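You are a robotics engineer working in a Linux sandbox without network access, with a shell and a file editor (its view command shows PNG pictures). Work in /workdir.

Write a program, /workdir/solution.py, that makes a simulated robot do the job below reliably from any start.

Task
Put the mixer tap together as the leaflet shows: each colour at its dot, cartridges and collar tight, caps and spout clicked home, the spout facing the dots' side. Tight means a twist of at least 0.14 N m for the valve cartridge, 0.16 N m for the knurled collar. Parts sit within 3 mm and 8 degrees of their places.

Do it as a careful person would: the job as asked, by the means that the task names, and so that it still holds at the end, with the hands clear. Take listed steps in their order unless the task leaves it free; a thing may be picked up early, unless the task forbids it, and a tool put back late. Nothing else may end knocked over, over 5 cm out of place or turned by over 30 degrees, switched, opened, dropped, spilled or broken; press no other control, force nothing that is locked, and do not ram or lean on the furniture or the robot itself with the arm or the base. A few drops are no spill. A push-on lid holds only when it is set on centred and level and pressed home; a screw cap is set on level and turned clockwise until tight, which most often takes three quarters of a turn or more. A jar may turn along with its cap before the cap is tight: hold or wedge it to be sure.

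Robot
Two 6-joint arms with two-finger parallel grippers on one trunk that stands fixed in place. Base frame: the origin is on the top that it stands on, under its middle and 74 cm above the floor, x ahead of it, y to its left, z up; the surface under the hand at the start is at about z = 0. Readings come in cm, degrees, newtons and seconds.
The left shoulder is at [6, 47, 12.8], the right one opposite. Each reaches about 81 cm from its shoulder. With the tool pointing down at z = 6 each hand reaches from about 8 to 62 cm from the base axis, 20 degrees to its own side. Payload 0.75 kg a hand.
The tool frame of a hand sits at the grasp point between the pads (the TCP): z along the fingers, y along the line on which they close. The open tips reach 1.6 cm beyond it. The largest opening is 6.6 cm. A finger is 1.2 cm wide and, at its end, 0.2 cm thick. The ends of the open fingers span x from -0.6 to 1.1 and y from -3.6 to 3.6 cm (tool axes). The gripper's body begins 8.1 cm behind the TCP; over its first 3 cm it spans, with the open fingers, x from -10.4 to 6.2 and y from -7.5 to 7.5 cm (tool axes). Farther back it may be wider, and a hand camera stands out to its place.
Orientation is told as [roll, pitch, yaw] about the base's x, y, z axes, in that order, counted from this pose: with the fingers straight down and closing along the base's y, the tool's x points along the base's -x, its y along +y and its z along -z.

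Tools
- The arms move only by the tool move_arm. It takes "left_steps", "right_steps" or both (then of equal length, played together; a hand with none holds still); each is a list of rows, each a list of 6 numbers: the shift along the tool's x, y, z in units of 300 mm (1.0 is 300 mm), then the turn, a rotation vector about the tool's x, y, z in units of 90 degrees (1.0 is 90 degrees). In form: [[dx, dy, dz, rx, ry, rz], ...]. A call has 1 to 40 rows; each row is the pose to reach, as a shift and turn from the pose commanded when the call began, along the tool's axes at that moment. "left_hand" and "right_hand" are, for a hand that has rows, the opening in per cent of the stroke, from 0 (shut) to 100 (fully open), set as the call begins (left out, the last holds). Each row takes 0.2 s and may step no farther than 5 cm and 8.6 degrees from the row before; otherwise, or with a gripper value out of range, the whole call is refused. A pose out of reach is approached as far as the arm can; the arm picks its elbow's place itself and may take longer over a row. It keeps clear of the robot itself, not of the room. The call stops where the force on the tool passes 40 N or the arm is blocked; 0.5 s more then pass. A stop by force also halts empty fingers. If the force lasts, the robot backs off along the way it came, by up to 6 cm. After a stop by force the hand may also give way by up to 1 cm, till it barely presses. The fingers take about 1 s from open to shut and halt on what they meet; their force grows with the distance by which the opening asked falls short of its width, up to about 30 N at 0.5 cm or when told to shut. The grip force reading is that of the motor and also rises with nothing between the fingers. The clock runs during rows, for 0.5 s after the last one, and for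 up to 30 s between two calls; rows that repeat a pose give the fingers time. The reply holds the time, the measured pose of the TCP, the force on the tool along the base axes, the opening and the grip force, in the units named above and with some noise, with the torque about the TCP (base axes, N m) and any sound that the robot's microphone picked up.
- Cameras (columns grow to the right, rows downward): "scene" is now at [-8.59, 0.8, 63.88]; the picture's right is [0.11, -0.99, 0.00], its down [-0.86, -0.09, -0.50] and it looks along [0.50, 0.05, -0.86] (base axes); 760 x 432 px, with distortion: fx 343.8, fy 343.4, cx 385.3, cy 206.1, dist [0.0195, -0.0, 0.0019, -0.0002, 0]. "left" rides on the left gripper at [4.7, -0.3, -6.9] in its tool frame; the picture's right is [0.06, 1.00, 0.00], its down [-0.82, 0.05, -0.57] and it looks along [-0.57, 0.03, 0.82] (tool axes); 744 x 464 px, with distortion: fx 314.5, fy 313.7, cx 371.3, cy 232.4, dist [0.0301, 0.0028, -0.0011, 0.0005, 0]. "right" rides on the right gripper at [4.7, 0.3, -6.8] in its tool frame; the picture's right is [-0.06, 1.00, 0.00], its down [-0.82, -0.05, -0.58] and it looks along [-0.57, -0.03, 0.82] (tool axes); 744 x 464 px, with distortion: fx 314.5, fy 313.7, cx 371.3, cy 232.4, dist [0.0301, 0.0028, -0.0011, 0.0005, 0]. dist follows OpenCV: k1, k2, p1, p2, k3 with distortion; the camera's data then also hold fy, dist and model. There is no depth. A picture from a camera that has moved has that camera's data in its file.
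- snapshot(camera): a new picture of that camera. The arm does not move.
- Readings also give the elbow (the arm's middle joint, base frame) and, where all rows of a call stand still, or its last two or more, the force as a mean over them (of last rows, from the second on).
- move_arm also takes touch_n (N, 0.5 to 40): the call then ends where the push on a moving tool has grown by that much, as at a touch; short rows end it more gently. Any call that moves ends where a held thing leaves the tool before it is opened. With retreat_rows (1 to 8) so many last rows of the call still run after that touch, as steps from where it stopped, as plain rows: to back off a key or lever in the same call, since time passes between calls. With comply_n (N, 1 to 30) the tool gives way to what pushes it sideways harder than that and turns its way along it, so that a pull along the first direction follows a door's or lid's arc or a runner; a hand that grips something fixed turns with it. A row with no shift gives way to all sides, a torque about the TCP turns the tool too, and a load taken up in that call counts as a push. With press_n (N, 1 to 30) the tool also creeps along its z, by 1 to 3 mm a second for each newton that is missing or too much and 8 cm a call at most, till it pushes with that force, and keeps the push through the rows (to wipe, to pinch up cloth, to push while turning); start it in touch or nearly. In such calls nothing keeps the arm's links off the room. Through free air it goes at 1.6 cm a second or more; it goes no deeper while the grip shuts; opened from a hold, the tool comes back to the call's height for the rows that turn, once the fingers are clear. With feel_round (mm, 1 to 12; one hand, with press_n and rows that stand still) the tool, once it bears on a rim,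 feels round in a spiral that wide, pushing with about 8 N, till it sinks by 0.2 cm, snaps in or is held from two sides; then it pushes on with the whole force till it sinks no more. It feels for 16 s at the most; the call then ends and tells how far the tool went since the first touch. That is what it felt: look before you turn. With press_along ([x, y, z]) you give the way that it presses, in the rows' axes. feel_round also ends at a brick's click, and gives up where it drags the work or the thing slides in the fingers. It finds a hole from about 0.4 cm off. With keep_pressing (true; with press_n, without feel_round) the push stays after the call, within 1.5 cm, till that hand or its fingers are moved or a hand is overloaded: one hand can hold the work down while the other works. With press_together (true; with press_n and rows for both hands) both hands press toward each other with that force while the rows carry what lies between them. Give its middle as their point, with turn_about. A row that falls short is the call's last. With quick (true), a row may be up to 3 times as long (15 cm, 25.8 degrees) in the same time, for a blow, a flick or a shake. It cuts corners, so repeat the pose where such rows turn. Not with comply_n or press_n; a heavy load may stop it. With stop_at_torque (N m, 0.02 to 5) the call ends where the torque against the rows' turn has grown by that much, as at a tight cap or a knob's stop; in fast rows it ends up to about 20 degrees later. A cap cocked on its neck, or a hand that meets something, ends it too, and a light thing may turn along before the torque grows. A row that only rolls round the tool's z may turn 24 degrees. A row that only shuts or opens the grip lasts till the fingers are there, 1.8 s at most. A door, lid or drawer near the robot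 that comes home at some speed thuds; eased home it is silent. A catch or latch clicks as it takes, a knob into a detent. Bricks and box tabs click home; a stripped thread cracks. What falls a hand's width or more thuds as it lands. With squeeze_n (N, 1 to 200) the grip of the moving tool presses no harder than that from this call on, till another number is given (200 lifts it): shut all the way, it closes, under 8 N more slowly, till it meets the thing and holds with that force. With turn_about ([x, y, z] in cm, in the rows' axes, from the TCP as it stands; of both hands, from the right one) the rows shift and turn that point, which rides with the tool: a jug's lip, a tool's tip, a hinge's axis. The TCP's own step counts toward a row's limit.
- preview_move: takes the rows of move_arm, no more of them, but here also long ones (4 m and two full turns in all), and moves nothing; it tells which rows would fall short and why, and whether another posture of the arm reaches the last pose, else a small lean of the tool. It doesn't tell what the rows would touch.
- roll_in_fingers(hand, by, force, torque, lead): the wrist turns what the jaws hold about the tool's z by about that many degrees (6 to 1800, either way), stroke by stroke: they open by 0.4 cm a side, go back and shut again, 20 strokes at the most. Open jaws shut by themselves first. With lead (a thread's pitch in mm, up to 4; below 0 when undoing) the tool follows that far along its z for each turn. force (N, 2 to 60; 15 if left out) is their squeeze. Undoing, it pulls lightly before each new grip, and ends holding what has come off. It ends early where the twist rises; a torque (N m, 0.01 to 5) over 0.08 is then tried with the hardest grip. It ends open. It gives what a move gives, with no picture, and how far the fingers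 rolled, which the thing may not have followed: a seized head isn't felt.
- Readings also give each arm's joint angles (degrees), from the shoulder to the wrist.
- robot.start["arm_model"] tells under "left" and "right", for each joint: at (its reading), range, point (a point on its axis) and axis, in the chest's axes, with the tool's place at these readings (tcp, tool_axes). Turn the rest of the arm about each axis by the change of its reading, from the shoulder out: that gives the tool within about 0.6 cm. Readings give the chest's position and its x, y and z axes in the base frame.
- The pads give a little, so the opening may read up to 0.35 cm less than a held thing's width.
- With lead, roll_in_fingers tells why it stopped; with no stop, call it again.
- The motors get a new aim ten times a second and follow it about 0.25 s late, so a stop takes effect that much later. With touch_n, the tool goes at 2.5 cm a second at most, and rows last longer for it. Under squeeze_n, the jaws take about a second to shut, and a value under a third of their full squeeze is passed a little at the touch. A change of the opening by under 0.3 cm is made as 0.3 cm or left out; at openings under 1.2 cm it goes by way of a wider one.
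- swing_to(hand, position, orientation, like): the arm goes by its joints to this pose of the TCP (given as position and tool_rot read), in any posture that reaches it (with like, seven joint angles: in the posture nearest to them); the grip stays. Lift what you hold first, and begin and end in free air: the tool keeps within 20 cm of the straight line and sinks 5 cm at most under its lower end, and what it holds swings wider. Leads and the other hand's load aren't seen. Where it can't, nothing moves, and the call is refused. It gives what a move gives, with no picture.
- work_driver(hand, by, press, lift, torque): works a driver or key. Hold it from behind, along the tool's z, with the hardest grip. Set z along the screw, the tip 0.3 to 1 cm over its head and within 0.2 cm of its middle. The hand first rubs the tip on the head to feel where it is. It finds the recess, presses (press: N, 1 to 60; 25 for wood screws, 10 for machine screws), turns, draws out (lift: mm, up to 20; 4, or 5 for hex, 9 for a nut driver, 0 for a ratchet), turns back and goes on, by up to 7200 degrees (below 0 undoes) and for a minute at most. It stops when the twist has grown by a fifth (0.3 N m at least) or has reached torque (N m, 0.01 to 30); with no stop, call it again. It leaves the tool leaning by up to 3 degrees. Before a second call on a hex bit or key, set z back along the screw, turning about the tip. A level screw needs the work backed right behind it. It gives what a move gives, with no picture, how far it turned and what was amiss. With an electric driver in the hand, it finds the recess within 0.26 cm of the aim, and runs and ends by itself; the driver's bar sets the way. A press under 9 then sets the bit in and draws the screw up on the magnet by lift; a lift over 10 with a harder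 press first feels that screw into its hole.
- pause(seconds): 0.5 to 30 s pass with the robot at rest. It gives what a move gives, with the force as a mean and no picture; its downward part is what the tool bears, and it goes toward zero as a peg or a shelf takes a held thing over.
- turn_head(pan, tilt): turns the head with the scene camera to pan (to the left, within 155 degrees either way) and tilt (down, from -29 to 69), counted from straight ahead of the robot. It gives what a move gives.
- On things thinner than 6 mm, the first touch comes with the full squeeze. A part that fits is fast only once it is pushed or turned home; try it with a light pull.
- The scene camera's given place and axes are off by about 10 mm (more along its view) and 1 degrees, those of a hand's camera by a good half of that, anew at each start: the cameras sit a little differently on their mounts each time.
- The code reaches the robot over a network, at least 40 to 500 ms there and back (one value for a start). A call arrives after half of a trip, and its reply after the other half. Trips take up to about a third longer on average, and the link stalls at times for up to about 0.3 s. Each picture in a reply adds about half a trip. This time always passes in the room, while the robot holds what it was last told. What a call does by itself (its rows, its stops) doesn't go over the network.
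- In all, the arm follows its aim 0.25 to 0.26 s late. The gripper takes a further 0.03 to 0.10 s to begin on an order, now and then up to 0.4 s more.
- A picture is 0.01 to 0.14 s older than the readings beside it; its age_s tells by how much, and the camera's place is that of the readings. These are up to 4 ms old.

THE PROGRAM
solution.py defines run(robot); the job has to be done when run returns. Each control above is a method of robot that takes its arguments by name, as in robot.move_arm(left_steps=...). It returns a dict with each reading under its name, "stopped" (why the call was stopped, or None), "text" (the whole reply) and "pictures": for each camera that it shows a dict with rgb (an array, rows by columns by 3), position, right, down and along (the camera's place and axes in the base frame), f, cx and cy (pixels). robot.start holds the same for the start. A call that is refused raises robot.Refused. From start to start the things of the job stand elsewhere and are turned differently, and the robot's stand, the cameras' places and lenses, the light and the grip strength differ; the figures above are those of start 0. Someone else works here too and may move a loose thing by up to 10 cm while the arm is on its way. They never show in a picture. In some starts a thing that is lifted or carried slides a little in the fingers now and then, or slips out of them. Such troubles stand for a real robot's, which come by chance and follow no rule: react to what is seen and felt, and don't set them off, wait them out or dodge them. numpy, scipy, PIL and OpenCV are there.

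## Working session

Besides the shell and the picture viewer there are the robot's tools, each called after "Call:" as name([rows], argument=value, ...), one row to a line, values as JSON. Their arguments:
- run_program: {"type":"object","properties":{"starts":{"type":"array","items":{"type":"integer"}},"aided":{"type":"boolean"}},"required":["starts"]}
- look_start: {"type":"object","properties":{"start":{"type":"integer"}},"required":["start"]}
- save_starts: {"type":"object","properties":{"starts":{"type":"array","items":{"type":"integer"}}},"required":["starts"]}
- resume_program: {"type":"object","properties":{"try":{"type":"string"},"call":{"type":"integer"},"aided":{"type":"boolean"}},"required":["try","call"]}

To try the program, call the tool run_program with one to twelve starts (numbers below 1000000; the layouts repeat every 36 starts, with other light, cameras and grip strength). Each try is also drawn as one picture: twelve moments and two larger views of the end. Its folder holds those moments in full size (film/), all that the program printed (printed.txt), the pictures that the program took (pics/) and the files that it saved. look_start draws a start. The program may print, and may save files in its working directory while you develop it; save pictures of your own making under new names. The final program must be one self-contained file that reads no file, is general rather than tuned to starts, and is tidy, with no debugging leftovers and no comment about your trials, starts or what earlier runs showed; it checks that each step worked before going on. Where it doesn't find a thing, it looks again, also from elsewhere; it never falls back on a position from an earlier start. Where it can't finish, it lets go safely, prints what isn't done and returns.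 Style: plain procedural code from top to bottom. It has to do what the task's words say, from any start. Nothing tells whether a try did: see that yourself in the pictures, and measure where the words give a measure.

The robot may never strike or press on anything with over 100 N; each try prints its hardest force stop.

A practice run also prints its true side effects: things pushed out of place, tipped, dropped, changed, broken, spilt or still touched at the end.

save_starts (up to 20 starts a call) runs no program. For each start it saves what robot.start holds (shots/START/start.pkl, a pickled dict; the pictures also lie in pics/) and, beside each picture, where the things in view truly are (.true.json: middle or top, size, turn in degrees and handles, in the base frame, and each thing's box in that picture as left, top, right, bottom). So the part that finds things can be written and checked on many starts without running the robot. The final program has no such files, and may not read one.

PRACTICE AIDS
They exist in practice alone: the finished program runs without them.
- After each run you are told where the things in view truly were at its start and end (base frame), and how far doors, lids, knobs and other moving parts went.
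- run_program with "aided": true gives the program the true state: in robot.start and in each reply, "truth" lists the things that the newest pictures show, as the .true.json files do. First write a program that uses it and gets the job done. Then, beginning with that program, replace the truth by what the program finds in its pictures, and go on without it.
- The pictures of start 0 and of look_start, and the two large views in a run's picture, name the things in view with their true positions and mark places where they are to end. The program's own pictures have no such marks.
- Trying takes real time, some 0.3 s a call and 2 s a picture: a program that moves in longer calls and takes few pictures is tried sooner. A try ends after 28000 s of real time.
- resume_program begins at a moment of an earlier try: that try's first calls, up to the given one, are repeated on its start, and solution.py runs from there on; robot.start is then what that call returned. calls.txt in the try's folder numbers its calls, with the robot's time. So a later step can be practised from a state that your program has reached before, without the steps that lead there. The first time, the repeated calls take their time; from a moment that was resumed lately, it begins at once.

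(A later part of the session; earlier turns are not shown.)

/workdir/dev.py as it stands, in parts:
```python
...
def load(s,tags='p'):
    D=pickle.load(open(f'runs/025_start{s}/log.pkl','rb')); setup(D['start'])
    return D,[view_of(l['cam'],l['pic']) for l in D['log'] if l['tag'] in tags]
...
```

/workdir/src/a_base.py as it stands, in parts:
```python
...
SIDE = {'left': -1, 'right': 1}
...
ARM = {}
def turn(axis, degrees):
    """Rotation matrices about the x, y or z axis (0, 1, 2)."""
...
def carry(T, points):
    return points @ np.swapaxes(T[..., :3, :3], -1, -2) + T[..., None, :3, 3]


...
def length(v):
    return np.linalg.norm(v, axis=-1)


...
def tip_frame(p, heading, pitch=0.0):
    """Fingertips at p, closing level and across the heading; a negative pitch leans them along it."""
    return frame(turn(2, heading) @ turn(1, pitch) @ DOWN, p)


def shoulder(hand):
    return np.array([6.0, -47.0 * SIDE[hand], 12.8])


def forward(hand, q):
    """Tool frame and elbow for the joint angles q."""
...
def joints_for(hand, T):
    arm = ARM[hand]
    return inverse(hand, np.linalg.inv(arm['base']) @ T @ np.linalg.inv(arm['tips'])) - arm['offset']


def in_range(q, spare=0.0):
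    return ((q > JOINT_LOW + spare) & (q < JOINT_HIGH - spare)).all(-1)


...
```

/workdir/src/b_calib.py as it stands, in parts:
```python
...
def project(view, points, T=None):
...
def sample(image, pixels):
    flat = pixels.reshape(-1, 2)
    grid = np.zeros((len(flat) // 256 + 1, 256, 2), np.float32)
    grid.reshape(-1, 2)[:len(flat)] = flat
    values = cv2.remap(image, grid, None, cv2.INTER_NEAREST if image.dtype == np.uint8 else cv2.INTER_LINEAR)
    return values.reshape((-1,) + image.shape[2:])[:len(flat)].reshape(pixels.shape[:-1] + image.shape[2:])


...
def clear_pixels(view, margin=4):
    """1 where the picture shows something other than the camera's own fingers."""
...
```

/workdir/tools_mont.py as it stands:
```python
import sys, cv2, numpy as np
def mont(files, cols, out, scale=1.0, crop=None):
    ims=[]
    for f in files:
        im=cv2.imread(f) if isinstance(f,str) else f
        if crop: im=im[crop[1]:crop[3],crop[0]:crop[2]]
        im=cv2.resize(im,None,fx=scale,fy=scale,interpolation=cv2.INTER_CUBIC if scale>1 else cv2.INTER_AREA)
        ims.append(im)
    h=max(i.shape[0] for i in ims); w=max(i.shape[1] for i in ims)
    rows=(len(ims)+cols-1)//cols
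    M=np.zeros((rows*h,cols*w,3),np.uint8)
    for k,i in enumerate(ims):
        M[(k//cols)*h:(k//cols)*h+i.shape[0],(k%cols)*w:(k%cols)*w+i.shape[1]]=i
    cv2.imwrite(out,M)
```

```bash
cd /workdir && cat src/c_shapes.py && cat dev.py && cat exp/m11.py
```

```text
# ---------------------------------------------------------------- the things, as sets of round solids

def solid(start, end, radius, colour='chrome', hole=0.0, taper=None, rims=True):
    """A cylinder or cone between two points; plain numbers are heights on the z axis."""
    start, end = [np.array(p, float) if np.ndim(p) else p * UP for p in (start, end)]
    axis = (end - start) / length(end - start)
    across = np.cross([0.36, 0.48, 0.8], axis)
    across /= length(across)
    return {'T': frame(np.c_[across, np.cross(axis, across), axis], start), 'height': length(end - start),
            'radii': (radius, taper or radius), 'hole': hole, 'colour': colour, 'rims': rims}


def moved(shape, T):
    return [dict(s, T=T @ s['T']) for s in shape]


def arch(degrees):
    return np.array([ARCH_RADIUS * (1 - np.cos(np.radians(degrees))), 0, ARCH_HEIGHT + ARCH_RADIUS * np.sin(np.radians(degrees))])


ARCH_RADIUS, ARCH_HEIGHT, BOSS_SPACING = 4.3, 10.2, 7.5
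SHAPES = {
    'seat seal': [solid(0, 0.8, 0.9, 'black', 0.42)],
    'base ring': [solid(0, 0.8, 2.3, 'black', 1.6)],
    'shroud': [solid(0, 3.0, 2.0, hole=1.6), solid(3.0, 3.4, 2.0, hole=0.5, taper=1.6)],
    'handle': [solid(0, 1.6, 1.1, hole=0.52)] + [
        solid(UP + a * d, UP + b * d, r, rims=False) for d in turn(2, np.arange(4) * 90)[..., 0]
        for a, b, r in ((1.1, 2.0, 0.35), (2.05, 2.75, 0.52))],
    'strainer': [solid(0, 0.8, 1.25, 'green')],
    'bush': [solid(0, 1.4, 1.25, 'white', 0.95)],
    'spout seal': [solid(0, 0.8, 1.25, 'orange', 0.97)],
    'collar': [solid(0, 1.2, 2.2, hole=1.85), solid(1.2, 1.8, 2.2, hole=0.98, taper=2.12)],
    'spout': [solid(0.25, 2.6, 0.9, 'brass'), solid(2.6, 3.5, 1.3), solid(3.5, ARCH_HEIGHT, 0.9, rims=False),
              solid(arch(180), arch(180) - 2.7 * UP, 0.95, rims=False)]
    + [solid(arch(a), arch(a + 20), 0.9, rims=False) for a in range(0, 180, 20)],
    'bosses': [solid(4.4, 7.4, 1.77, 'brass', 1.37)] + [
        solid([0, y, 4.4], [0, y, 6.4], 1.46, 'brass', 1.04) for y in (-BOSS_SPACING, BOSS_SPACING)],
}
for tint in ('red', 'blue'):
    SHAPES[tint + ' cap'] = [solid(0, 0.8, 0.9, tint), solid(0.8, 1.2, 0.9, tint, taper=0.7)]
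    SHAPES[tint + ' cartridge'] = [solid(0, 1.2, 0.9, 'brass'), solid(1.2, 2.4, 1.35, 'brass'),
                                   solid(2.4, 3.0, 1.2, tint), solid(3.0, 5.8, 0.4, 'brass')]


# ---------------------------------------------------------------- finding shapes in pictures

# Mean and spread of log(red / green), log(green / blue) and log brightness, as compared with the table.
COLOURS = {
    'wood': [[0.10, 0.16, 0.0], [0.08, 0.15, 0.3]], 'dark': [[0.15, 0.12, -0.8], [0.12, 0.17, 0.35]],
    'black': [[-0.08, -0.08, -0.7], [0.1, 0.12, 0.55]], 'white': [[-0.06, -0.08, 0.35], [0.08, 0.1, 0.3]],
    'green': [[-0.75, 0.45, -0.3], [0.2, 0.2, 0.6]], 'orange': [[0.42, 0.54, -0.1], [0.12, 0.17, 0.35]],
    'brass': [[0.22, 0.95, -0.4], [0.13, 0.3, 0.45]], 'red': [[0.85, 0.1, -0.45], [0.3, 0.18, 0.55]],
    'blue': [[-0.52, -0.68, -0.25], [0.22, 0.2, 0.5]],
}
LABEL = {name: k + 1 for k, name in enumerate(COLOURS)}


def prepare(view):
    """Add to a view the direction of its edges and its colours as compared with the table's."""
    if 'edges' in view:
        return view
    view['clear'] = clear_pixels(view)
    log = np.log(cv2.GaussianBlur(view['rgb'].astype(np.float32), (0, 0), 0.8) + 10)
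    gx, gy = cv2.Sobel(log, -1, 1, 0) / 8, cv2.Sobel(log, -1, 0, 1) / 8
    xx, yy, xy = (gx * gx).mean(2), (gy * gy).mean(2), (gx * gy).mean(2)
    edges = np.dstack([xx - yy, 2 * xy]) * (view['clear'] / (xx + yy + 0.045 ** 2))[..., None]
    view['edges'] = np.round(edges * 127).astype(np.int16)
    colours = np.dstack([log[..., 0] - log[..., 1], log[..., 1] - log[..., 2], log.mean(2)])
    small, weight = colours[2::4, 2::4], view['clear'][2::4, 2::4]
    weight = weight * np.exp(-((small[..., :2] - [0.26, 0.36]) ** 2 / [0.15 ** 2, 0.2 ** 2]).sum(2)).astype(np.float32) + np.float32(1e-9)
    table = cv2.GaussianBlur(small * weight[..., None], (0, 0), 15) / cv2.GaussianBlur(weight, (0, 0), 15)[..., None]
    colours -= cv2.resize(table, colours.shape[1::-1]) * np.float32([0.5, 0.5, 1])
    misfit = [(((colours - mean) / spread) ** 2) @ np.float32([0.5] * 3) + np.log(spread).sum()
              for mean, spread in np.float32(list(COLOURS.values()))]
    view['colours'] = (np.argmin(misfit, 0) + 1).astype(np.uint8) * view['clear']
    return view


def hidden(points, eye, shape):
    """Which points some solid of the shape hides from the eye."""
    T = np.array([s['T'] for s in shape])
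    p = (points - T[:, None, :3, 3]) @ T[:, :3, :3]
    d = ((eye - points) / length(eye - points)[:, None]) @ T[:, :3, :3] + 1e-9
    height, outer, hole = np.array([[s['height'], min(s['radii']), s['hole']] for s in shape]).T[..., None]
    ends = np.sort([-p[..., 2] / d[..., 2], (height - p[..., 2]) / d[..., 2]], 0)
    a, b, c = (d[..., :2] ** 2).sum(2), (p * d)[..., :2].sum(2), (p[..., :2] ** 2).sum(2)
    inside = []
    for radius in (outer - 0.03, hole + 0.03 * (hole > 0)):
        half = np.sqrt(np.maximum(b * b - a * (c - radius ** 2), 0))
        inside.append(np.maximum(np.minimum((half - b) / a, ends[1]) - np.maximum((-half - b) / a, np.maximum(ends[0], 0)), 0))
    return (inside[0] - inside[1] > 0.06).any(0)


def outline(shape, eye, spacing, others=()):
    """What the eye sees of a shape: edge points with their directions, and surface points with their colours."""
    edges, skin, colours = [], [], []
    for s in shape:
        (r0, r1), height, hole = s['radii'], s['height'], s['hole']
        angles = np.linspace(0, 2 * np.pi, max(int(6.3 * r0 / spacing), 8), endpoint=False)
        out, onward = [np.c_[np.cos(a), np.sin(a), 0 * a] for a in (angles, angles + np.pi / 2)]
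        e = (eye - s['T'][:3, 3]) @ s['T'][:3, :3]
        found = []
        if s['rims']:
            found = [[r * out + z * UP, onward] for r, z in ((r0, 0), (r1, height))[r0 != r1:]]
            found += [[hole * out + height * (e[2] > 0) * UP, onward]] * (hole > 0)
        share = (np.arange(int(height / spacing + 0.5))[:, None] + 0.5) / max(int(height / spacing + 0.5), 1)
        if r0 == r1 and length(e[:2]) > 1.2 * r0:
            for a in np.arctan2(e[1], e[0]) + np.array([-1, 1]) * np.arccos(r0 / length(e[:2])):
                found.append([[r0 * np.cos(a), r0 * np.sin(a), 0] + share * height * UP, 0 * share + UP])
        edges += [np.stack([carry(s['T'], p), d @ s['T'][:3, :3].T], 1) for p, d in found]
        if s['colour'] != 'chrome':
            top = out[::2] * (r1 + hole) / 2 + height * (e[2] > 0) * UP
            side = out[out @ e > 0.35 * length(e)] * (r0 + r1) / 2 + height / 2 * UP
            skin.append(carry(s['T'], np.r_[top[:len(top) * int(abs(e[2]) > 0.3 * length(e))], side]))
            colours += [LABEL[s['colour']]] * len(skin[-1])
    edges, skin = np.concatenate(edges), np.concatenate(skin + [np.zeros((0, 3))])
    seen = ~hidden(np.r_[edges[:, 0], skin], eye, list(shape) + list(others))
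    return edges[seen[:len(edges)]], skin[seen[len(edges):]], np.array(colours)[seen[len(edges):]]


def likeness(shape, poses, views, others=(), spacing=0.3):
    """How well the views show the shape at each of some nearby poses, by edges and colours: 0 to 1."""
    middle, sums, weights = poses[len(poses) // 2], np.zeros((2, len(poses))), np.zeros((2, 1))
    back = np.linalg.inv(middle)
    for view in views:
        edges, skin, colours = outline(shape, carry(back, view['T'][None, :3, 3])[0], spacing, moved(others, back))
        at = project(view, carry(middle, np.r_[edges[:, 0], skin]))
        clear = sample(prepare(view)['clear'], at) > 0
        along = project(view, carry(middle, edges[:, 0] + 0.01 * edges[:, 1])) - at[:len(edges)]
        angle = 2 * np.arctan2(along[:, 1], along[:, 0])
        pixels = project(view, carry(poses, np.r_[edges[:, 0], skin]))
        across = -np.c_[np.cos(angle), np.sin(angle)] * clear[:len(edges), None] / 127
        sums[0] += (sample(view['edges'], pixels[:, :len(edges)]) * across).sum((1, 2))
        sums[1] += (sample(view['colours'], pixels[:, len(edges):]) == colours) @ (1.0 * clear[len(edges):])
        weights[:, 0] += clear[:len(edges)].sum(), clear[len(edges):].sum()
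    edges, colours = (sums + [[0], [1]]) / (weights + [[8], [1]])
    return edges * (0.3 + 0.7 * colours)


def fit(shape, pose, views, spans, step, others=(), rounds=3):
    """Search round a pose for the best likeness. Each span is a shift and a turn about the pose's origin, either way."""
    spans = np.array(spans, float)
    size = max(length(s['T'][:3, 3]) + s['radii'][0] for s in shape)
    reach = length(spans[:, :3]) + np.radians(length(spans[:, 3:])) * size
    for _ in range(rounds):
        counts = np.ceil(reach / step - 1e-6).astype(int)
        grid = np.stack(np.meshgrid(*[np.linspace(-1, 1, 2 * n + 1) for n in counts], indexing='ij'), -1).reshape(-1, len(spans)) @ spans
        poses = frame(Rotation.from_rotvec(grid[:, 3:], degrees=True).as_matrix() @ pose[:3, :3], pose[:3, 3] + grid[:, :3])
        scores = likeness(shape, poses, views, others, np.clip(3 * step, 0.15, 0.5))
        pose, spans, reach, step = poses[scores.argmax()], spans / counts[:, None] * 0.8, reach / counts * 0.8, step * 0.4
    return pose, scores.max()


def sliding(cm, degrees=0):
    """Spans for a thing that slides, and perhaps turns, on a level surface."""
    return [[cm, 0, 0, 0, 0, 0], [0, cm, 0, 0, 0, 0]] + [[0, 0, 0, 0, 0, degrees]] * (degrees > 0)


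def best_views(views, point, count):
    """The views that show the surroundings of a point largest."""
    around = point + 1.2 * turn(2, np.arange(4) * 90)[..., 0]
    views = [v for v in views if sample(prepare(v)['clear'], project(v, around)).all() and v['T'][2, 3] > point[2] + 3]
    return sorted(views, key=lambda v: length(v['T'][:3, 3] - point) ** 2 / (v['T'][2, 3] - point[2]))[:count]


def plan_view(views, grid):
    """For level points: how much the views show there of edges (0) and of each colour (its label)."""
    total, weights = np.zeros(grid.shape[:2] + (len(LABEL) + 1,)), 1e-9
    for view in views:
        pixels, sight = project(prepare(view), grid), view['T'][:3, 3] - grid
        labels = sample(view['colours'], pixels)
        weight = (labels > 0) * np.maximum(sight[..., 2] / length(sight) - 0.4, 0) / length(sight)
        shares = 1.0 * (labels[..., None] == np.arange(len(LABEL) + 1))
        shares[..., 0] = length(sample(view['edges'], pixels) / 127)
        total, weights = total + shares * weight[..., None], weights + weight
    return total / weights[..., None]
import pickle,sys,time,glob
for f in sorted(glob.glob('/workdir/src/[a-y]_*.py')): exec(compile(open(f).read(),f,'exec'))
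from tools_mont import mont
np.set_printoptions(precision=2,suppress=True,linewidth=220)
DEBUG={}
def setup(start):
    for h in SIDE:
        T=read_tool(h,start); M=np.linalg.inv(T)@stated_pose(start['pictures'][h])
        ARM[h]={'base':np.eye(4),'offset':np.zeros(6),'tips':frame(p=[.38,0,1.6]),'stated mount':M,'mount':M,'width':6.6}
def load(s,tags='p'):
    D=pickle.load(open(f'runs/025_start{s}/log.pkl','rb')); setup(D['start'])
    return D,[view_of(l['cam'],l['pic']) for l in D['log'] if l['tag'] in tags]
NAMES=['seat seal','base ring','shroud','handle']*2+['strainer','bush','spout seal','red cartridge','red cap','blue cartridge','blue cap','collar']
def true_pose(n,t):
    c=np.array(t['centre'])
    if 'cart' in n and t['tilt']>45: return frame(turn(2,t['yaw'])@turn(1,90),np.r_[c[:2],1.35]-2.9*turn(2,t['yaw'])[:,0])
    return frame(turn(2,t['yaw']),[c[0],c[1],0])
def draw(view,shape,pose,others=(),size=None,zoom=200,col=(0,255,0),txt=''):
    e,sk,_=outline(moved(shape,pose),view['T'][:3,3],.15,others); px=project(view,e[:,0]); c=(px.min(0)+px.max(0))/2; h=size or np.ptp(px,axis=0).max()*.62+3; k=zoom/2/h
    im=cv2.warpAffine(view['rgb'][:,:,::-1],np.array([[k,0,zoom/2-k*c[0]],[0,k,zoom/2-k*c[1]]]),(zoom,zoom),flags=cv2.INTER_CUBIC)
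    for p in (px-c)*k+zoom/2: cv2.circle(im,(int(p[0]*16),int(p[1]*16)),10,col,-1,cv2.LINE_AA,4)
    cv2.putText(im,txt,(2,12),0,.4,(0,255,255)); return im
def seeing(views,p,n=6):
    V=[v for v in views if sample(prepare(v)['clear'],project(v,p+np.array([[1.5,0,0],[-1.5,0,0],[0,1.5,0],[0,-1.5,0]]))).all()]
    return sorted(V,key=lambda v:length(v['T'][:3,3]-p)**2/(v['T'][2,3]-p[2]))[:n]
XY=[[1,0,0,0,0,0],[0,1,0,0,0,0]]
MOV=[]
def mv(robot,h,path,tag):
    c0=ARM[h]['command'].copy(); q0=ARM[h]['q'].copy()
    at=c0; poses=[forward(h,c0)[0]]
    for q in path:
        goal=forward(h,q)[0]; rows=int(max(length(goal[:3,3]-poses[-1][:3,3])/4.4,length(rotvec(goal@np.linalg.inv(poses[-1])))/7.5))+1
        poses+=[forward(h,at+(q-at)*(k+1)/rows)[0] for k in range(rows)]; at=q
    for first in range(0,len(poses)-1,40):
        steps=np.linalg.inv(poses[first])@np.array(poses[first+1:first+41])
        r=robot.move_arm(**{h+'_steps':np.c_[steps[:,:3,3]/30,rotvec(steps)/90].tolist()})
    take_readings(h,r); ARM[h]['command']=at
    if r['stopped'] or 'out of reach' in r['text']: print('STOP',tag,odd(r)); ARM[h]['command']=ARM[h]['q'].copy()
    MOV.append(dict(h=h,tag=tag,c0=c0,q0=q0,c=at,q=ARM[h]['q'].copy(),path=np.array(path),F=r[h+'_ft_force'],M=r[h+'_wrist_torque'],t=r['time_s'],ja=r[h+'_joint angles']))
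def go(robot,h,b,tag):
    a=ARM[h]['command']; n=int(np.abs(b-a).max()/6)+2; mv(robot,h,list(np.linspace(a,b,n)[1:])+[b],tag)
def safe(h,qs):
    T,E=forward(h,qs); P=carry(T,np.array([[0,3.5,1.6],[0,-3.5,1.6],[6.2,0,-7.3],[-11,0,-9.5],[-11,0,-15],[0,7.7,-7.3],[0,-7.7,-7.3],[0,0,-20]]))
    return (P[...,2]>np.where((P[...,0]>31)&(P[...,1]<0),18,11)).all() and (P[...,1]<53).all() and (E[...,1]<52).all() and (length(P[...,:2])>9).all() and ((P[...,2]>30)|(P[...,0]<36+.78*P[...,2])).all() and in_range(qs,3).all()
def run(robot):
    for h in SIDE:
        ARM[h]=dict(base=np.eye(4),offset=np.zeros(6),tips=frame(p=[.38,0,1.6]),mount=np.eye(4)); take_readings(h,robot.start); ARM[h]['command']=ARM[h]['q'].copy()
    rng=np.random.default_rng(1)
    def pose(h,r,az,z,head,pitch):
        s=SIDE[h]; return joints_for(h,tip_frame(shoulder(h)*[1,1,0]+turn(2,s*az)[:,0]*r+[0,0,z],s*(az+head),pitch))
    def shot(c,tag):
        r=robot.snapshot(camera=c); LOG.append(dict(cam=c,tag=tag,pic=r['pictures'][c],truth=r.get('truth'),q=None if c=='scene' else ARM[c]['q'].copy(),width=None if c=='scene' else ARM[c]['width']))
    for h in SIDE: go(robot,h,pose(h,22,8,24,0,0),'park')
    shot('scene','p')
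    V=[(17,10,20,0,0),(17,50,20,20,0),(17,90,20,0,0),(30,75,20,-30,0),(32,55,20,0,10),(32,30,20,-20,0),(32,8,20,0,0),(45,8,22,0,0),(45,30,22,10,0),(45,55,22,-20,0),(40,55,18,-100,-10),(33,50,16,100,20),(30,35,16,60,-35),(30,45,16,-70,30)]
    for h in SIDE:
        for v in V:
            q=pose(h,*v)
            if not safe(h,np.linspace(ARM[h]['command'],q,15)): print('unsafe',h,v); continue
            go(robot,h,q,'big'); shot(h,'p')
        n=0
        while n<18:
            q=pose(h,rng.uniform(22,52),rng.uniform(20,75),rng.uniform(12,20),rng.uniform(-150,150),rng.choice([-45,-30,0,20,45]))
            if safe(h,np.linspace(ARM[h]['command'],q,15)) and safe(h,np.linspace(pose(h,22,8,24,0,0),q,15)): go(robot,h,q,'big'); shot(h,'t'); n+=1
        go(robot,h,pose(h,22,8,24,0,0),'park')
    for h in SIDE:
        for v in ((28,45,20,0,0),(48,55,20,0,0)):
            q0=pose(h,*v); go(robot,h,q0,'big')
            for k in range(24):
                d=rng.normal(size=6)*[.15,.4,1,2][k%4]; c=ARM[h]['command']; b=c+d-.15*(c-q0)
                if k%8==5: mv(robot,h,[c]*2,'hold')
                mv(robot,h,list(np.linspace(c,b,[2,5][k//4%2])[1:])+[b],'small')
        go(robot,h,pose(h,22,8,24,0,0),'park')
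    pickle.dump(dict(log=LOG,mov=MOV,start=robot.start),open('log.pkl','wb'))
```

```bash
cd /workdir && cat exp/x.py && cat exp/m12.py exp/mv.py && cat t1.py t2.py tools_mont.py && ls runs/025_start0 shots/0 shots/0/pics
```

```text
import pickle
np.set_printoptions(precision=2,suppress=True,linewidth=200)
LOG=[]
def init(robot,swing=True):
    for h in SIDE:
        ARM[h]={k:np.array(v) for k,v in CAL[h].items()}
        ARM[h].update(sag=np.array([0,-.7,-.3,0,-.1,0.]),friction=np.array([.2,.55,.42,.2,.25,.2]))
        r=robot.start if h+'_position' in robot.start else robot.pause(seconds=.5)
        take_readings(h,r); ARM[h]['command']=ARM[h]['q'].copy()
    ARM['truth']=robot.start.get('truth')
def swing(robot,h,T):
    q=joints_for(h,T); F=forward(h,q)[0]
    r=robot.swing_to(hand=h,position=F[:3,3].tolist(),orientation=Rotation.from_matrix(F[:3,:3]@DOWN).as_euler('xyz',degrees=True).tolist())
    take_readings(h,r); ARM[h]['command']=q
def jmove(robot,h,T,**kw):
    a=ARM[h]['q']; b=joints_for(h,T); assert in_range(b),b
    n=int(max(length(T[:3,3]-tips(h)[:3,3])/3,np.abs(b-a).max()/7))+2
    return follow(robot,h,list(np.linspace(a,b,n)[1:])+[b],**kw)
def snap(robot,c,tag):
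    r=robot.snapshot(camera=c); p=r['pictures'][c]
    LOG.append(dict(cam=c,tag=tag,pic=p,truth=r.get('truth'),Tcam=None if c=='scene' else flange(c,ARM[c]['q'])@ARM[c]['mount'],tips=None if c=='scene' else tips(c),width=None if c=='scene' else ARM[c]['width']))
    if r.get('truth'): ARM['truth']=r['truth']
    return r
def tru(i): 
    t=ARM['truth']; return [(x['name'],x['centre'],x['yaw'],x['tilt']) for x in t if x['name']==i]
def save(): pickle.dump(LOG,open('log.pkl','wb'))
def rep(tag,h,r,goal=None):
    T=tips(h); print(tag,T[:3,3],'' if goal is None else 'err %s rot %s'%(T[:3,3]-goal[:3,3],rotvec(T@np.linalg.inv(goal))),'w',ARM[h]['width'],'F',r and r.get(h+'_ft_force'),r and r.get(h+'_wrist_torque'),'grip',r and r.get(h+'_grip_force'),r and [l for l in r['text'].split('\n') if 'sound' in l or 'click' in l or 'microphone' in l] or '')
def jaw(robot,h,w,rows=5,**kw):
    r=robot.move_arm(**{h+'_steps':[[0]*6]*rows,h+'_hand':float(np.clip(w/6.6*100,0,100))},**kw); take_readings(h,r); return r
def jac(h,q):
    A=forward(h,q)[0]@ARM[h]['tips']; B=forward(h,q+np.eye(6)*1e-3)[0]@ARM[h]['tips']
    return np.c_[(B[:,:3,3]-A[:3,3])/100,np.radians(rotvec(B@np.linalg.inv(A)))].T/np.radians(1e-3)
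def pick(robot,h,T,opening,squeeze,tag,up=4):
    jmove(robot,h,shifted(T,[0,0,12-T[2,3]]),**{h+'_hand':min(100,opening/6.6*100)})
    slide(robot,h,shifted(T,[0,0,up]),1.5); snap(robot,h,tag+' hover')
    G=shifted(T,[0,0,1.2]); r=slide(robot,h,G); rep(tag+' pre',h,r,G); settle(robot,h,G); rep(tag+' settled',h,r,G)
    r=slide(robot,h,T,.3); rep(tag+' down',h,r,T); settle(robot,h,T); rep(tag+' settled',h,r,T)
    r=jaw(robot,h,0,8,squeeze_n=squeeze); rep(tag+' shut',h,r,T); snap(robot,h,tag+' shut'); ARM[h]['T']=tips(h)
    r=slide(robot,h,shifted(T,[0,0,12-T[2,3]]),1.5); rep(tag+' up',h,r); snap(robot,h,tag+' up')
def lying(c,yaw):
    a=turn(2,yaw)[:,0]; return frame(turn(2,yaw)@turn(1,90),np.array([c[0],c[1],1.35])-2.9*a)
def place_frame(X,P,heading):
    T=frame(p=P)@np.linalg.inv(X); y=T[:3,1]; a=np.degrees(np.arctan2(y[1],y[0]))-90
    return frame(turn(2,heading-a),P)@np.linalg.inv(X)
def odd(r): return [l for l in r['text'].split('\n') if not l.startswith(('left','right','time','chest','head','stops'))]
def put(robot,h,tag,src,gz,head,op,sq,dst,head2,top,z0,z1,name,pitch=0,fmax=7,rel=True):
    pick(robot,h,tip_frame([src[0],src[1],gz],head,pitch),op,sq,tag); gz=ARM[h]['T'][2,3]
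    at=lambda z:tip_frame([dst[0],dst[1],z+gz],head2,pitch)
    slide(robot,h,shifted(tips(h),[0,0,3]),1.5); jmove(robot,h,at(top+2.5)); snap(robot,h,tag+' over')
    r=slide(robot,h,at(top+.4)); settle(robot,h,at(top+.4)); snap(robot,h,tag+' pre'); print(tru(name))
    if z0<top+.3: r=slide(robot,h,at(z0),.3,learn=False); rep(tag+' z0',h,r,at(z0))
    for z in np.arange(z0-.2,z1-.01,-.2):
        r=follow(robot,h,[joints_for(h,at(z))]*2,learn=False); rep(tag+' z%.1f'%z,h,r,at(z)); print(odd(r)) if odd(r) else 0
        if r[h+'_ft_force'][2]>fmax: break
    snap(robot,h,tag+' in'); print(tru(name))
    if rel:
        r=jaw(robot,h,op); rep('open',h,r); print(odd(r)); slide(robot,h,shifted(tips(h),[0,0,15-tips(h)[2,3]]),1.5); snap(robot,h,tag+' done'); print(tru(name))
def roll(robot,h,deg,**kw):
    n=int(abs(deg)/20)+1
    r=robot.move_arm(**{h+'_steps':[[0,0,0,0,0,deg*(k+1)/n/90] for k in range(n)]},**kw); take_readings(h,r)
    ARM[h]['command'][5]+=SIDE[h]*deg
    if r['stopped']: print(odd(r)); ARM[h]['command']=ARM[h]['q'].copy()
    return r
def sp(): return [(t['centre'],t['yaw'],t['tilt'],t['foot_top_z']) for t in ARM['truth'] if 'tap' in t['name']]
def run(robot):
    for h in SIDE:
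        ARM[h]=dict(base=np.eye(4),offset=np.zeros(6),tips=frame(p=[.38,0,1.6]),mount=np.eye(4)); take_readings(h,robot.start); ARM[h]['command']=ARM[h]['q'].copy()
    h='left'; go(robot,h,joints_for(h,tip_frame([32,14,14],-45)),'big'); out=[]
    def raw(rows,tag):
        q=ARM[h]['q'].copy(); T=tips(h); r=robot.move_arm(left_steps=rows); take_readings(h,r)
        out.append('%s dq %s dp %s'%(tag,np.round(100*(ARM[h]['q']-q)).astype(int),np.round(100*(np.linalg.inv(T)@tips(h))[:3,3]).astype(int)))
    for k in range(5): raw([[0]*6],'zero')
    for k in range(8): raw([[1e-6*(-1)**k,0,0,0,0,0]],'tiny')
    for k in range(5): raw([[1e-6,0,0,0,0,0]]*10,'tiny10')
    raw([[.02,0,0,0,0,0]],'x6mm')
    for k in range(12): raw([[.0004,0,0,0,0,0]],'x.12mm')
    for k in range(12): raw([[.002,0,0,0,0,0]],'x.6mm')
    raw([[0,0,.03,0,0,0]],'z9mm')
    for k in range(12): raw([[0,0,.004,0,0,0]],'z1.2mm')
    for k in range(8): raw([[0,0,.04*(-1)**(k+1)*(j+1)/6,0,0,0] for j in range(6)],'z12mm')
    open('o.txt','w').write('\n'.join(out))
MOV=[]
def mv(robot,h,path,tag):
    c0=ARM[h]['command'].copy(); q0=ARM[h]['q'].copy()
    at=c0; poses=[forward(h,c0)[0]]
    for q in path:
        goal=forward(h,q)[0]; rows=int(max(length(goal[:3,3]-poses[-1][:3,3])/4.4,length(rotvec(goal@np.linalg.inv(poses[-1])))/7.5))+1
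        poses+=[forward(h,at+(q-at)*(k+1)/rows)[0] for k in range(rows)]; at=q
    for first in range(0,len(poses)-1,40):
        steps=np.linalg.inv(poses[first])@np.array(poses[first+1:first+41])
        r=robot.move_arm(**{h+'_steps':np.c_[steps[:,:3,3]/30,rotvec(steps)/90].tolist()})
    take_readings(h,r); ARM[h]['command']=at
    if r['stopped'] or 'out of reach' in r['text']: print('STOP',tag,odd(r)); ARM[h]['command']=ARM[h]['q'].copy()
    MOV.append(dict(h=h,tag=tag,c0=c0,q0=q0,c=at,q=ARM[h]['q'].copy(),path=np.array(path),F=r[h+'_ft_force'],M=r[h+'_wrist_torque'],t=r['time_s'],ja=r[h+'_joint angles']))
def go(robot,h,b,tag):
    a=ARM[h]['command']; n=int(np.abs(b-a).max()/6)+2; mv(robot,h,list(np.linspace(a,b,n)[1:])+[b],tag)
from dev import *
for s in (0,10,13,16):
    D,V=load(s,'p'); P=calibrate(V); A=[view_of(l['cam'],l['pic']) for l in D['log'] if l['tag']=='t']
    print(len(DEBUG['points']),np.bincount(DEBUG['seen_in']))
    pickle.dump((ARM,V,A,P,DEBUG['points'],D['start']['truth']),open(f'tmp/c{s}.pkl','wb'))
    if s==13: mont([v['rgb'][:,:,::-1]*(.5+.5*clear_pixels(v))[...,None] for v in V],5,'tmp/m.png',.5)
from dev import *
ims=[]
for s in (0,13,16):
    A_,V,A,P,PP,truth=pickle.load(open(f'tmp/c{s}.pkl','rb')); ARM.update(A_); t=time.time()
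    X,Y=np.meshgrid(np.arange(70,-8,-.3),np.arange(66,-54,-.3),indexing='ij')
    M=plan_view(V,np.stack([X,Y,X*0+1.3],-1)); print(time.time()-t)
    pal=np.array([[0,0,0],[150,200,230],[40,60,110],[0,0,0],[255,255,255],[0,200,0],[0,140,255],[0,220,220],[0,0,255],[255,0,0]])
    ims+=[(M@pal).astype(np.uint8),cv2.cvtColor((M[...,0]*400).clip(0,255).astype(np.uint8),8)]
mont(ims,2,'tmp/m.png',1.7)
import sys, cv2, numpy as np
def mont(files, cols, out, scale=1.0, crop=None):
    ims=[]
    for f in files:
        im=cv2.imread(f) if isinstance(f,str) else f
        if crop: im=im[crop[1]:crop[3],crop[0]:crop[2]]
        im=cv2.resize(im,None,fx=scale,fy=scale,interpolation=cv2.INTER_CUBIC if scale>1 else cv2.INTER_AREA)
        ims.append(im)
    h=max(i.shape[0] for i in ims); w=max(i.shape[1] for i in ims)
    rows=(len(ims)+cols-1)//cols
    M=np.zeros((rows*h,cols*w,3),np.uint8)
    for k,i in enumerate(ims):
        M[(k//cols)*h:(k//cols)*h+i.shape[0],(k%cols)*w:(k%cols)*w+i.shape[1]]=i
    cv2.imwrite(out,M)
runs/025_start0:
calls.txt
film
film.png
log.pkl
pics
printed.txt
solution.py

shots/0:
pics
start.pkl

shots/0/pics:
000_left.json
000_left.png
000_left.true.json
000_right.json
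000_right.png
000_right.true.json
000_scene.json
000_scene.png
000_scene.true.json
```

View /workdir/start0/pics/000_scene.png

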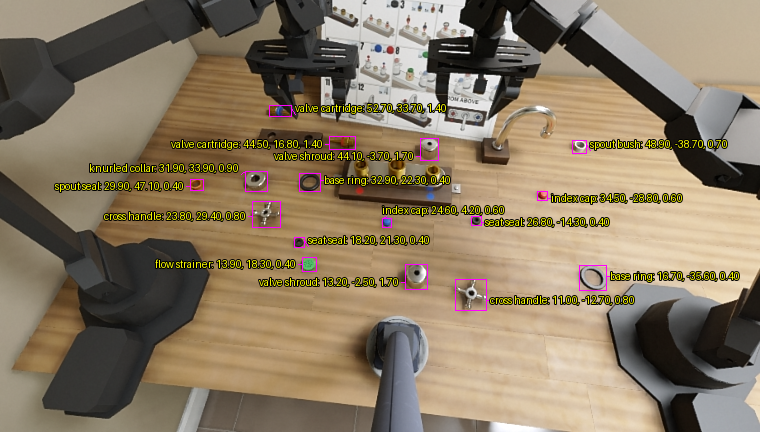

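View /workdir/tmp/m.png

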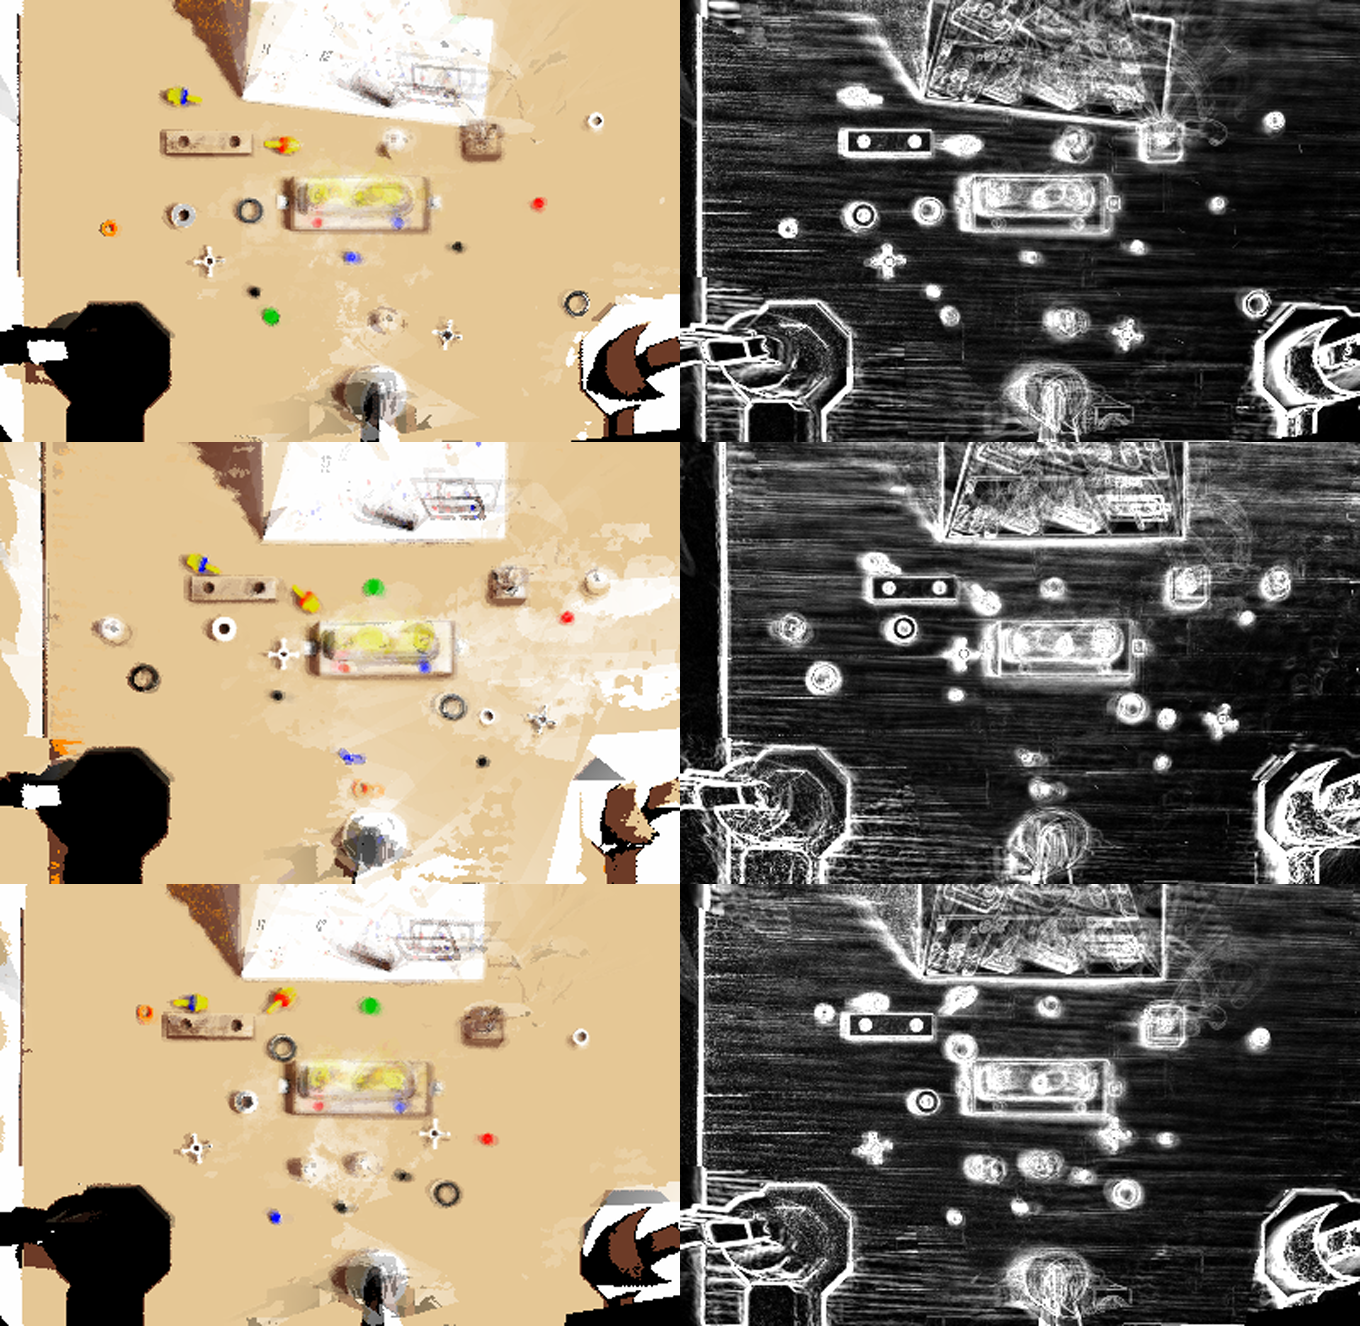

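```bash
cd /workdir && python3 -c "
import json,pickle
for s in range(20):
    t=json.load(open(f'shots/{s}/pics/000_scene.true.json'))
    if s==0: print(json.dumps(t)[:2500])
"; cat runs/025_start0/calls.txt | head -20; python3 -c "
import pickle
d=pickle.load(open('/workdir/shots/0/start.pkl','rb')); print(d.keys()); print(d['text'][:1500])"
```

```text
{"time_s": 0.0, "things": [{"name": "seat seal", "centre": [18.2, 21.3, 0.4], "size": [1.8, 1.8, 0.8], "yaw": 157.0, "tilt": 0, "foot_top_z": [0.0, 0.8], "box": [294, 237, 304, 247]}, {"name": "base ring", "centre": [32.9, 22.3, 0.4], "size": [4.6, 4.6, 0.8], "yaw": 90.0, "tilt": 0, "foot_top_z": [0.0, 0.8], "box": [299, 173, 320, 191]}, {"name": "valve shroud", "centre": [44.1, -3.7, 1.7], "size": [4.0, 4.0, 3.4], "yaw": -103.0, "tilt": 0, "foot_top_z": [0.0, 3.4], "box": [420, 138, 438, 160]}, {"name": "cross handle", "centre": [23.8, 29.4, 0.8], "size": [5.7, 5.7, 1.6], "yaw": 92.0, "tilt": 0, "foot_top_z": [0.0, 1.6], "box": [252, 201, 280, 227]}, {"name": "seat seal", "centre": [26.8, -14.3, 0.4], "size": [1.8, 1.8, 0.8], "yaw": -156.0, "tilt": 0, "foot_top_z": [0.0, 0.8], "box": [471, 216, 481, 225]}, {"name": "base ring", "centre": [16.7, -35.6, 0.4], "size": [4.6, 4.6, 0.8], "yaw": -61.0, "tilt": 0, "foot_top_z": [0.0, 0.8], "box": [579, 265, 606, 290]}, {"name": "valve shroud", "centre": [13.2, -2.5, 1.7], "size": [4.0, 4.0, 3.4], "yaw": 75.0, "tilt": 0, "foot_top_z": [0.0, 3.4], "box": [405, 264, 427, 289]}, {"name": "cross handle", "centre": [11.0, -12.7, 0.8], "size": [5.7, 5.7, 1.6], "yaw": 168.0, "tilt": 0, "foot_top_z": [0.0, 1.6], "box": [455, 279, 486, 310]}, {"name": "flow strainer", "centre": [13.9, 18.3, 0.4], "size": [2.5, 2.5, 0.8], "yaw": -99.0, "tilt": 0, "foot_top_z": [0.0, 0.8], "box": [302,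 257, 316, 271]}, {"name": "spout bush", "centre": [48.9, -38.7, 0.7], "size": [2.5, 2.5, 1.4], "yaw": -160.0, "tilt": 0, "foot_top_z": [0.0, 1.4], "box": [572, 140, 586, 153]}, {"name": "spout seal", "centre": [29.9, 47.1, 0.4], "size": [2.5, 2.5, 0.8], "yaw": -31.0, "tilt": 0, "foot_top_z": [0.0, 0.8], "box": [190, 179, 203, 190]}, {"name": "valve cartridge", "centre": [44.5, 16.8, 1.4], "size": [2.7, 2.7, 5.8], "yaw": 87.0, "tilt": 90, "foot_top_z": [0.0, 2.7], "box": [329, 136, 355, 149]}, {"name": "index cap", "centre": [34.5, -28.8, 0.6], "size": [1.8, 1.8, 1.2], "yaw": -41.0, "tilt": 0, "foot_top_z": [0.0, 1.2], "box": [537, 191, 547, 200]}, {"name": "valve cartridge", "centre": [52.7, 33.7, 1.4], "size": [2.7, 2.7, 5.8], "yaw": -101.0, "tilt": 90, "foot_top_z": [0.0, 2.7], "box": [269, 105, 291, 116]}, {"name": "index cap", "centre": [24.6, 4.2, 0.6], "size": [1.8, 1.8, 1.2], "yaw": -70.0, "tilt": 0, "foot_top_z": [0.0, 1.2], "box": [382, 218, 391, 227]}, {"name": "knurled collar", "centre": [31.9, 33.9, 0.9], "size": [4.4, 4.4, 1.8], "
1 2.7 s move_arm
2 6.0 s move_arm
3 6.4 s snapshot
4 8.2 s move_arm
5 8.6 s snapshot
6 12.0 s move_arm
7 12.4 s snapshot
8 14.7 s move_arm
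9 15.1 s snapshot
10 18.3 s move_arm
11 18.7 s snapshot
12 20.7 s move_arm
13 21.1 s snapshot
14 23.7 s move_arm
15 24.1 s snapshot
16 27.0 s move_arm
17 27.4 s snapshot
18 29.6 s move_arm
19 30.0 s snapshot
20 34.2 s move_arm
dict_keys(['stopped', 'text', 'time_s', 'left_position', 'left_tool_rot', 'left_ft_force', 'left_wrist_torque', 'left_gripper_width', 'left_grip_force', 'left_joint angles', 'left_elbow', 'right_position', 'right_tool_rot', 'right_ft_force', 'right_wrist_torque', 'right_gripper_width', 'right_grip_force', 'right_joint angles', 'right_elbow', 'chest position', 'chest axes', 'head pan, tilt', 'pictures', 'arm_model'])
time_s: 0.0
left_position: [31.43, 16.1, 24.12]
left_tool_rot: [0.6, 0.5, -0.2]
left_ft_force: [0.3, -0.5, 0.5]
left_wrist_torque: [0.01, -0.01, 0.0]
left_gripper_width: 6.6
left_grip_force: 0.2
left_joint angles: [50.5, 8.7, 0.0, 76.4, 0.0, 95.7, 50.3]
left_elbow: [12.6, 38.91, 41.59]
right_position: [34.26, -8.3, 23.99]
right_tool_rot: [-0.8, 0.6, 0.2]
right_ft_force: [-0.5, 0.9, -0.4]
right_wrist_torque: [0.02, 0.0, 0.0]
right_gripper_width: 6.6
right_grip_force: 0.0
right_joint angles: [53.8, 27.6, 0.0, 48.3, 0.0, 105.2, 53.6]
right_elbow: [17.31, -31.5, 36.6]
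chest position: [-0.01, 0.01, 12.8]
chest axes: [[1.0, 0.0004, 0.0], [-0.0004, 1.0, 0.0], [0.0, 0.0, 1.0]]
head pan, tilt: [6.2, 59.7]
```

```bash
cd /workdir && cat > t3.py <<'EOF'
from dev import *
import json
A_,V,A,P,PP,truth=pickle.load(open('tmp/c0.pkl','rb')); ARM.update(A_)
for h in SIDE: ARM[h].update(base=np.eye(4),offset=np.zeros(6),mount=ARM[h]['stated mount'])
S=[(22,8,24,0,0),(36,8,20,150,-10),(33,20,20,-30,15),(44,15,22,0,0),(42,40,22,10,-10),(30,45,20,-20,0),(28,40,20,60,-25),(30,60,20,130,0),(28,85,20,10,10),(38,75,20,-40,-10),(44,60,21,-10,0),(38,55,20,-100,-10),(30,45,21,-60,25)]
def pose(h,r,az,z,head,pitch):
    s=SIDE[h]; return joints_for(h,tip_frame(shoulder(h)*[1,1,0]+turn(2,s*az)[:,0]*r+[0,0,z],s*(az+head),pitch))
X,Y=np.meshgrid(np.arange(70,-8,-.5),np.arange(66,-54,-.5),indexing='ij'); G=np.stack([X,Y,X*0],-1); n=np.zeros(X.shape); best=n+99
for h in SIDE:
    v0=[v for v in V if v['camera']==h][0]; clear=clear_pixels(v0)
    for p in S:
        q=pose(h,*p); T,E=forward(h,q); v=dict(v0,T=T@ARM[h]['mount']); d=v['T'][:3,3]-G
        ok=(sample(clear,project(v,G))>0)&(d[...,2]/length(d)>.62); n+=ok; best=np.minimum(best,np.where(ok,length(d),99))
        Pn=carry(T,np.array([[0,3.5,1.6],[0,-3.5,1.6],[6.2,0,-7.3],[-11,0,-9.5],[-11,0,-15],[0,7.7,-7.3],[0,-7.7,-7.3],[0,0,-20]]))
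        if h=='left': print(p,q.round(),'elbow',E.round(),'tip',T[:3,3].round(),'zmin %.0f ymax %.0f pole %.0f leaf %.0f'%(Pn[:,2].min(),Pn[:,1].max(),length(Pn[:,:2]).min(),(36+.78*Pn[:,2]-Pn[:,0]).min()),in_range(q,5))
im=cv2.applyColorMap((n*28).clip(0,255).astype(np.uint8),cv2.COLORMAP_JET); im=cv2.resize(im,None,fx=4,fy=4,interpolation=0)
for s in range(20):
    for t in json.load(open(f'shots/{s}/pics/000_scene.true.json'))['things']:
        c=t['centre']; cv2.circle(im,(int((66-c[1])*8),int((70-c[0])*8)),3,(255,255,255) if 'leaf' not in t['name'] else (0,0,0),-1)
cv2.imwrite('tmp/m.png',im)
EOF
python3 t3.py
```

```text
(22, 8, 24, 0, 0) [  8. -25. 109.  -0.  96.  -0.] elbow [-1. 48. 42.] tip [28. 44. 26.] zmin 24 ymax 52 pole 45 leaf 24 True
(36, 8, 20, 150, -10) [   6.    6.   86.    5.   97. -152.] elbow [15. 46. 42.] tip [42. 42. 22.] zmin 20 ymax 50 pole 51 leaf 9 True
(33, 20, 20, -30, 15) [ 16.   5.  88.   7. 101.  26.] elbow [14. 45. 42.] tip [38. 36. 21.] zmin 20 ymax 44 pole 49 leaf 7 True
(44, 15, 22, 0, 0) [15. 17. 65. -0. 97.  0.] elbow [20. 43. 40.] tip [49. 36. 24.] zmin 22 ymax 43 pole 55 leaf 2 True
(42, 40, 22, 10, -10) [ 39.   5.  82.   2.  82. -11.] elbow [13. 42. 42.] tip [38. 20. 24.] zmin 22 ymax 26 pole 35 leaf 12 True
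(30, 45, 20, -20, 0) [ 45. -10. 104.  -0.  87.  20.] elbow [ 6. 47. 43.] tip [28. 26. 22.] zmin 20 ymax 33 pole 31 leaf 23 True
(28, 40, 20, 60, -25) [ 22. -21. 117.  25.  79. -82.] elbow [ 1. 49. 43.] tip [28. 29. 22.] zmin 20 ymax 38 pole 35 leaf 21 True
(30, 60, 20, 130, 0) [  61.  -12.  105.   -0.   87. -129.] elbow [ 6. 47. 43.] tip [21. 21. 22.] zmin 20 ymax 29 pole 24 leaf 30 True
(28, 85, 20, 10, 10) [ 86.  -7. 101.  -2.  96.  -9.] elbow [ 6. 45. 43.] tip [ 8. 18. 22.] zmin 20 ymax 23 pole 9 leaf 40 True
(38, 75, 20, -40, -10) [79. -1. 94. -7. 80. 44.] elbow [ 7. 42. 43.] tip [16. 10. 22.] zmin 20 ymax 17 pole 11 leaf 34 True
(44, 60, 21, -10, 0) [60. 17. 67. -0. 95. 10.] elbow [13. 34. 40.] tip [28.  9. 23.] zmin 21 ymax 14 pole 23 leaf 21 True
(38, 55, 20, -100, -10) [ 60.   5.  86. -10.  91. 105.] elbow [10. 39. 42.] tip [28. 16. 22.] zmin 20 ymax 22 pole 25 leaf 21 True
(30, 45, 21, -60, 25) [ 32.  -0.  95.  18. 102.  48.] elbow [11. 44. 43.] tip [28. 26. 22.] zmin 21 ymax 34 pole 36 leaf 15 True
```

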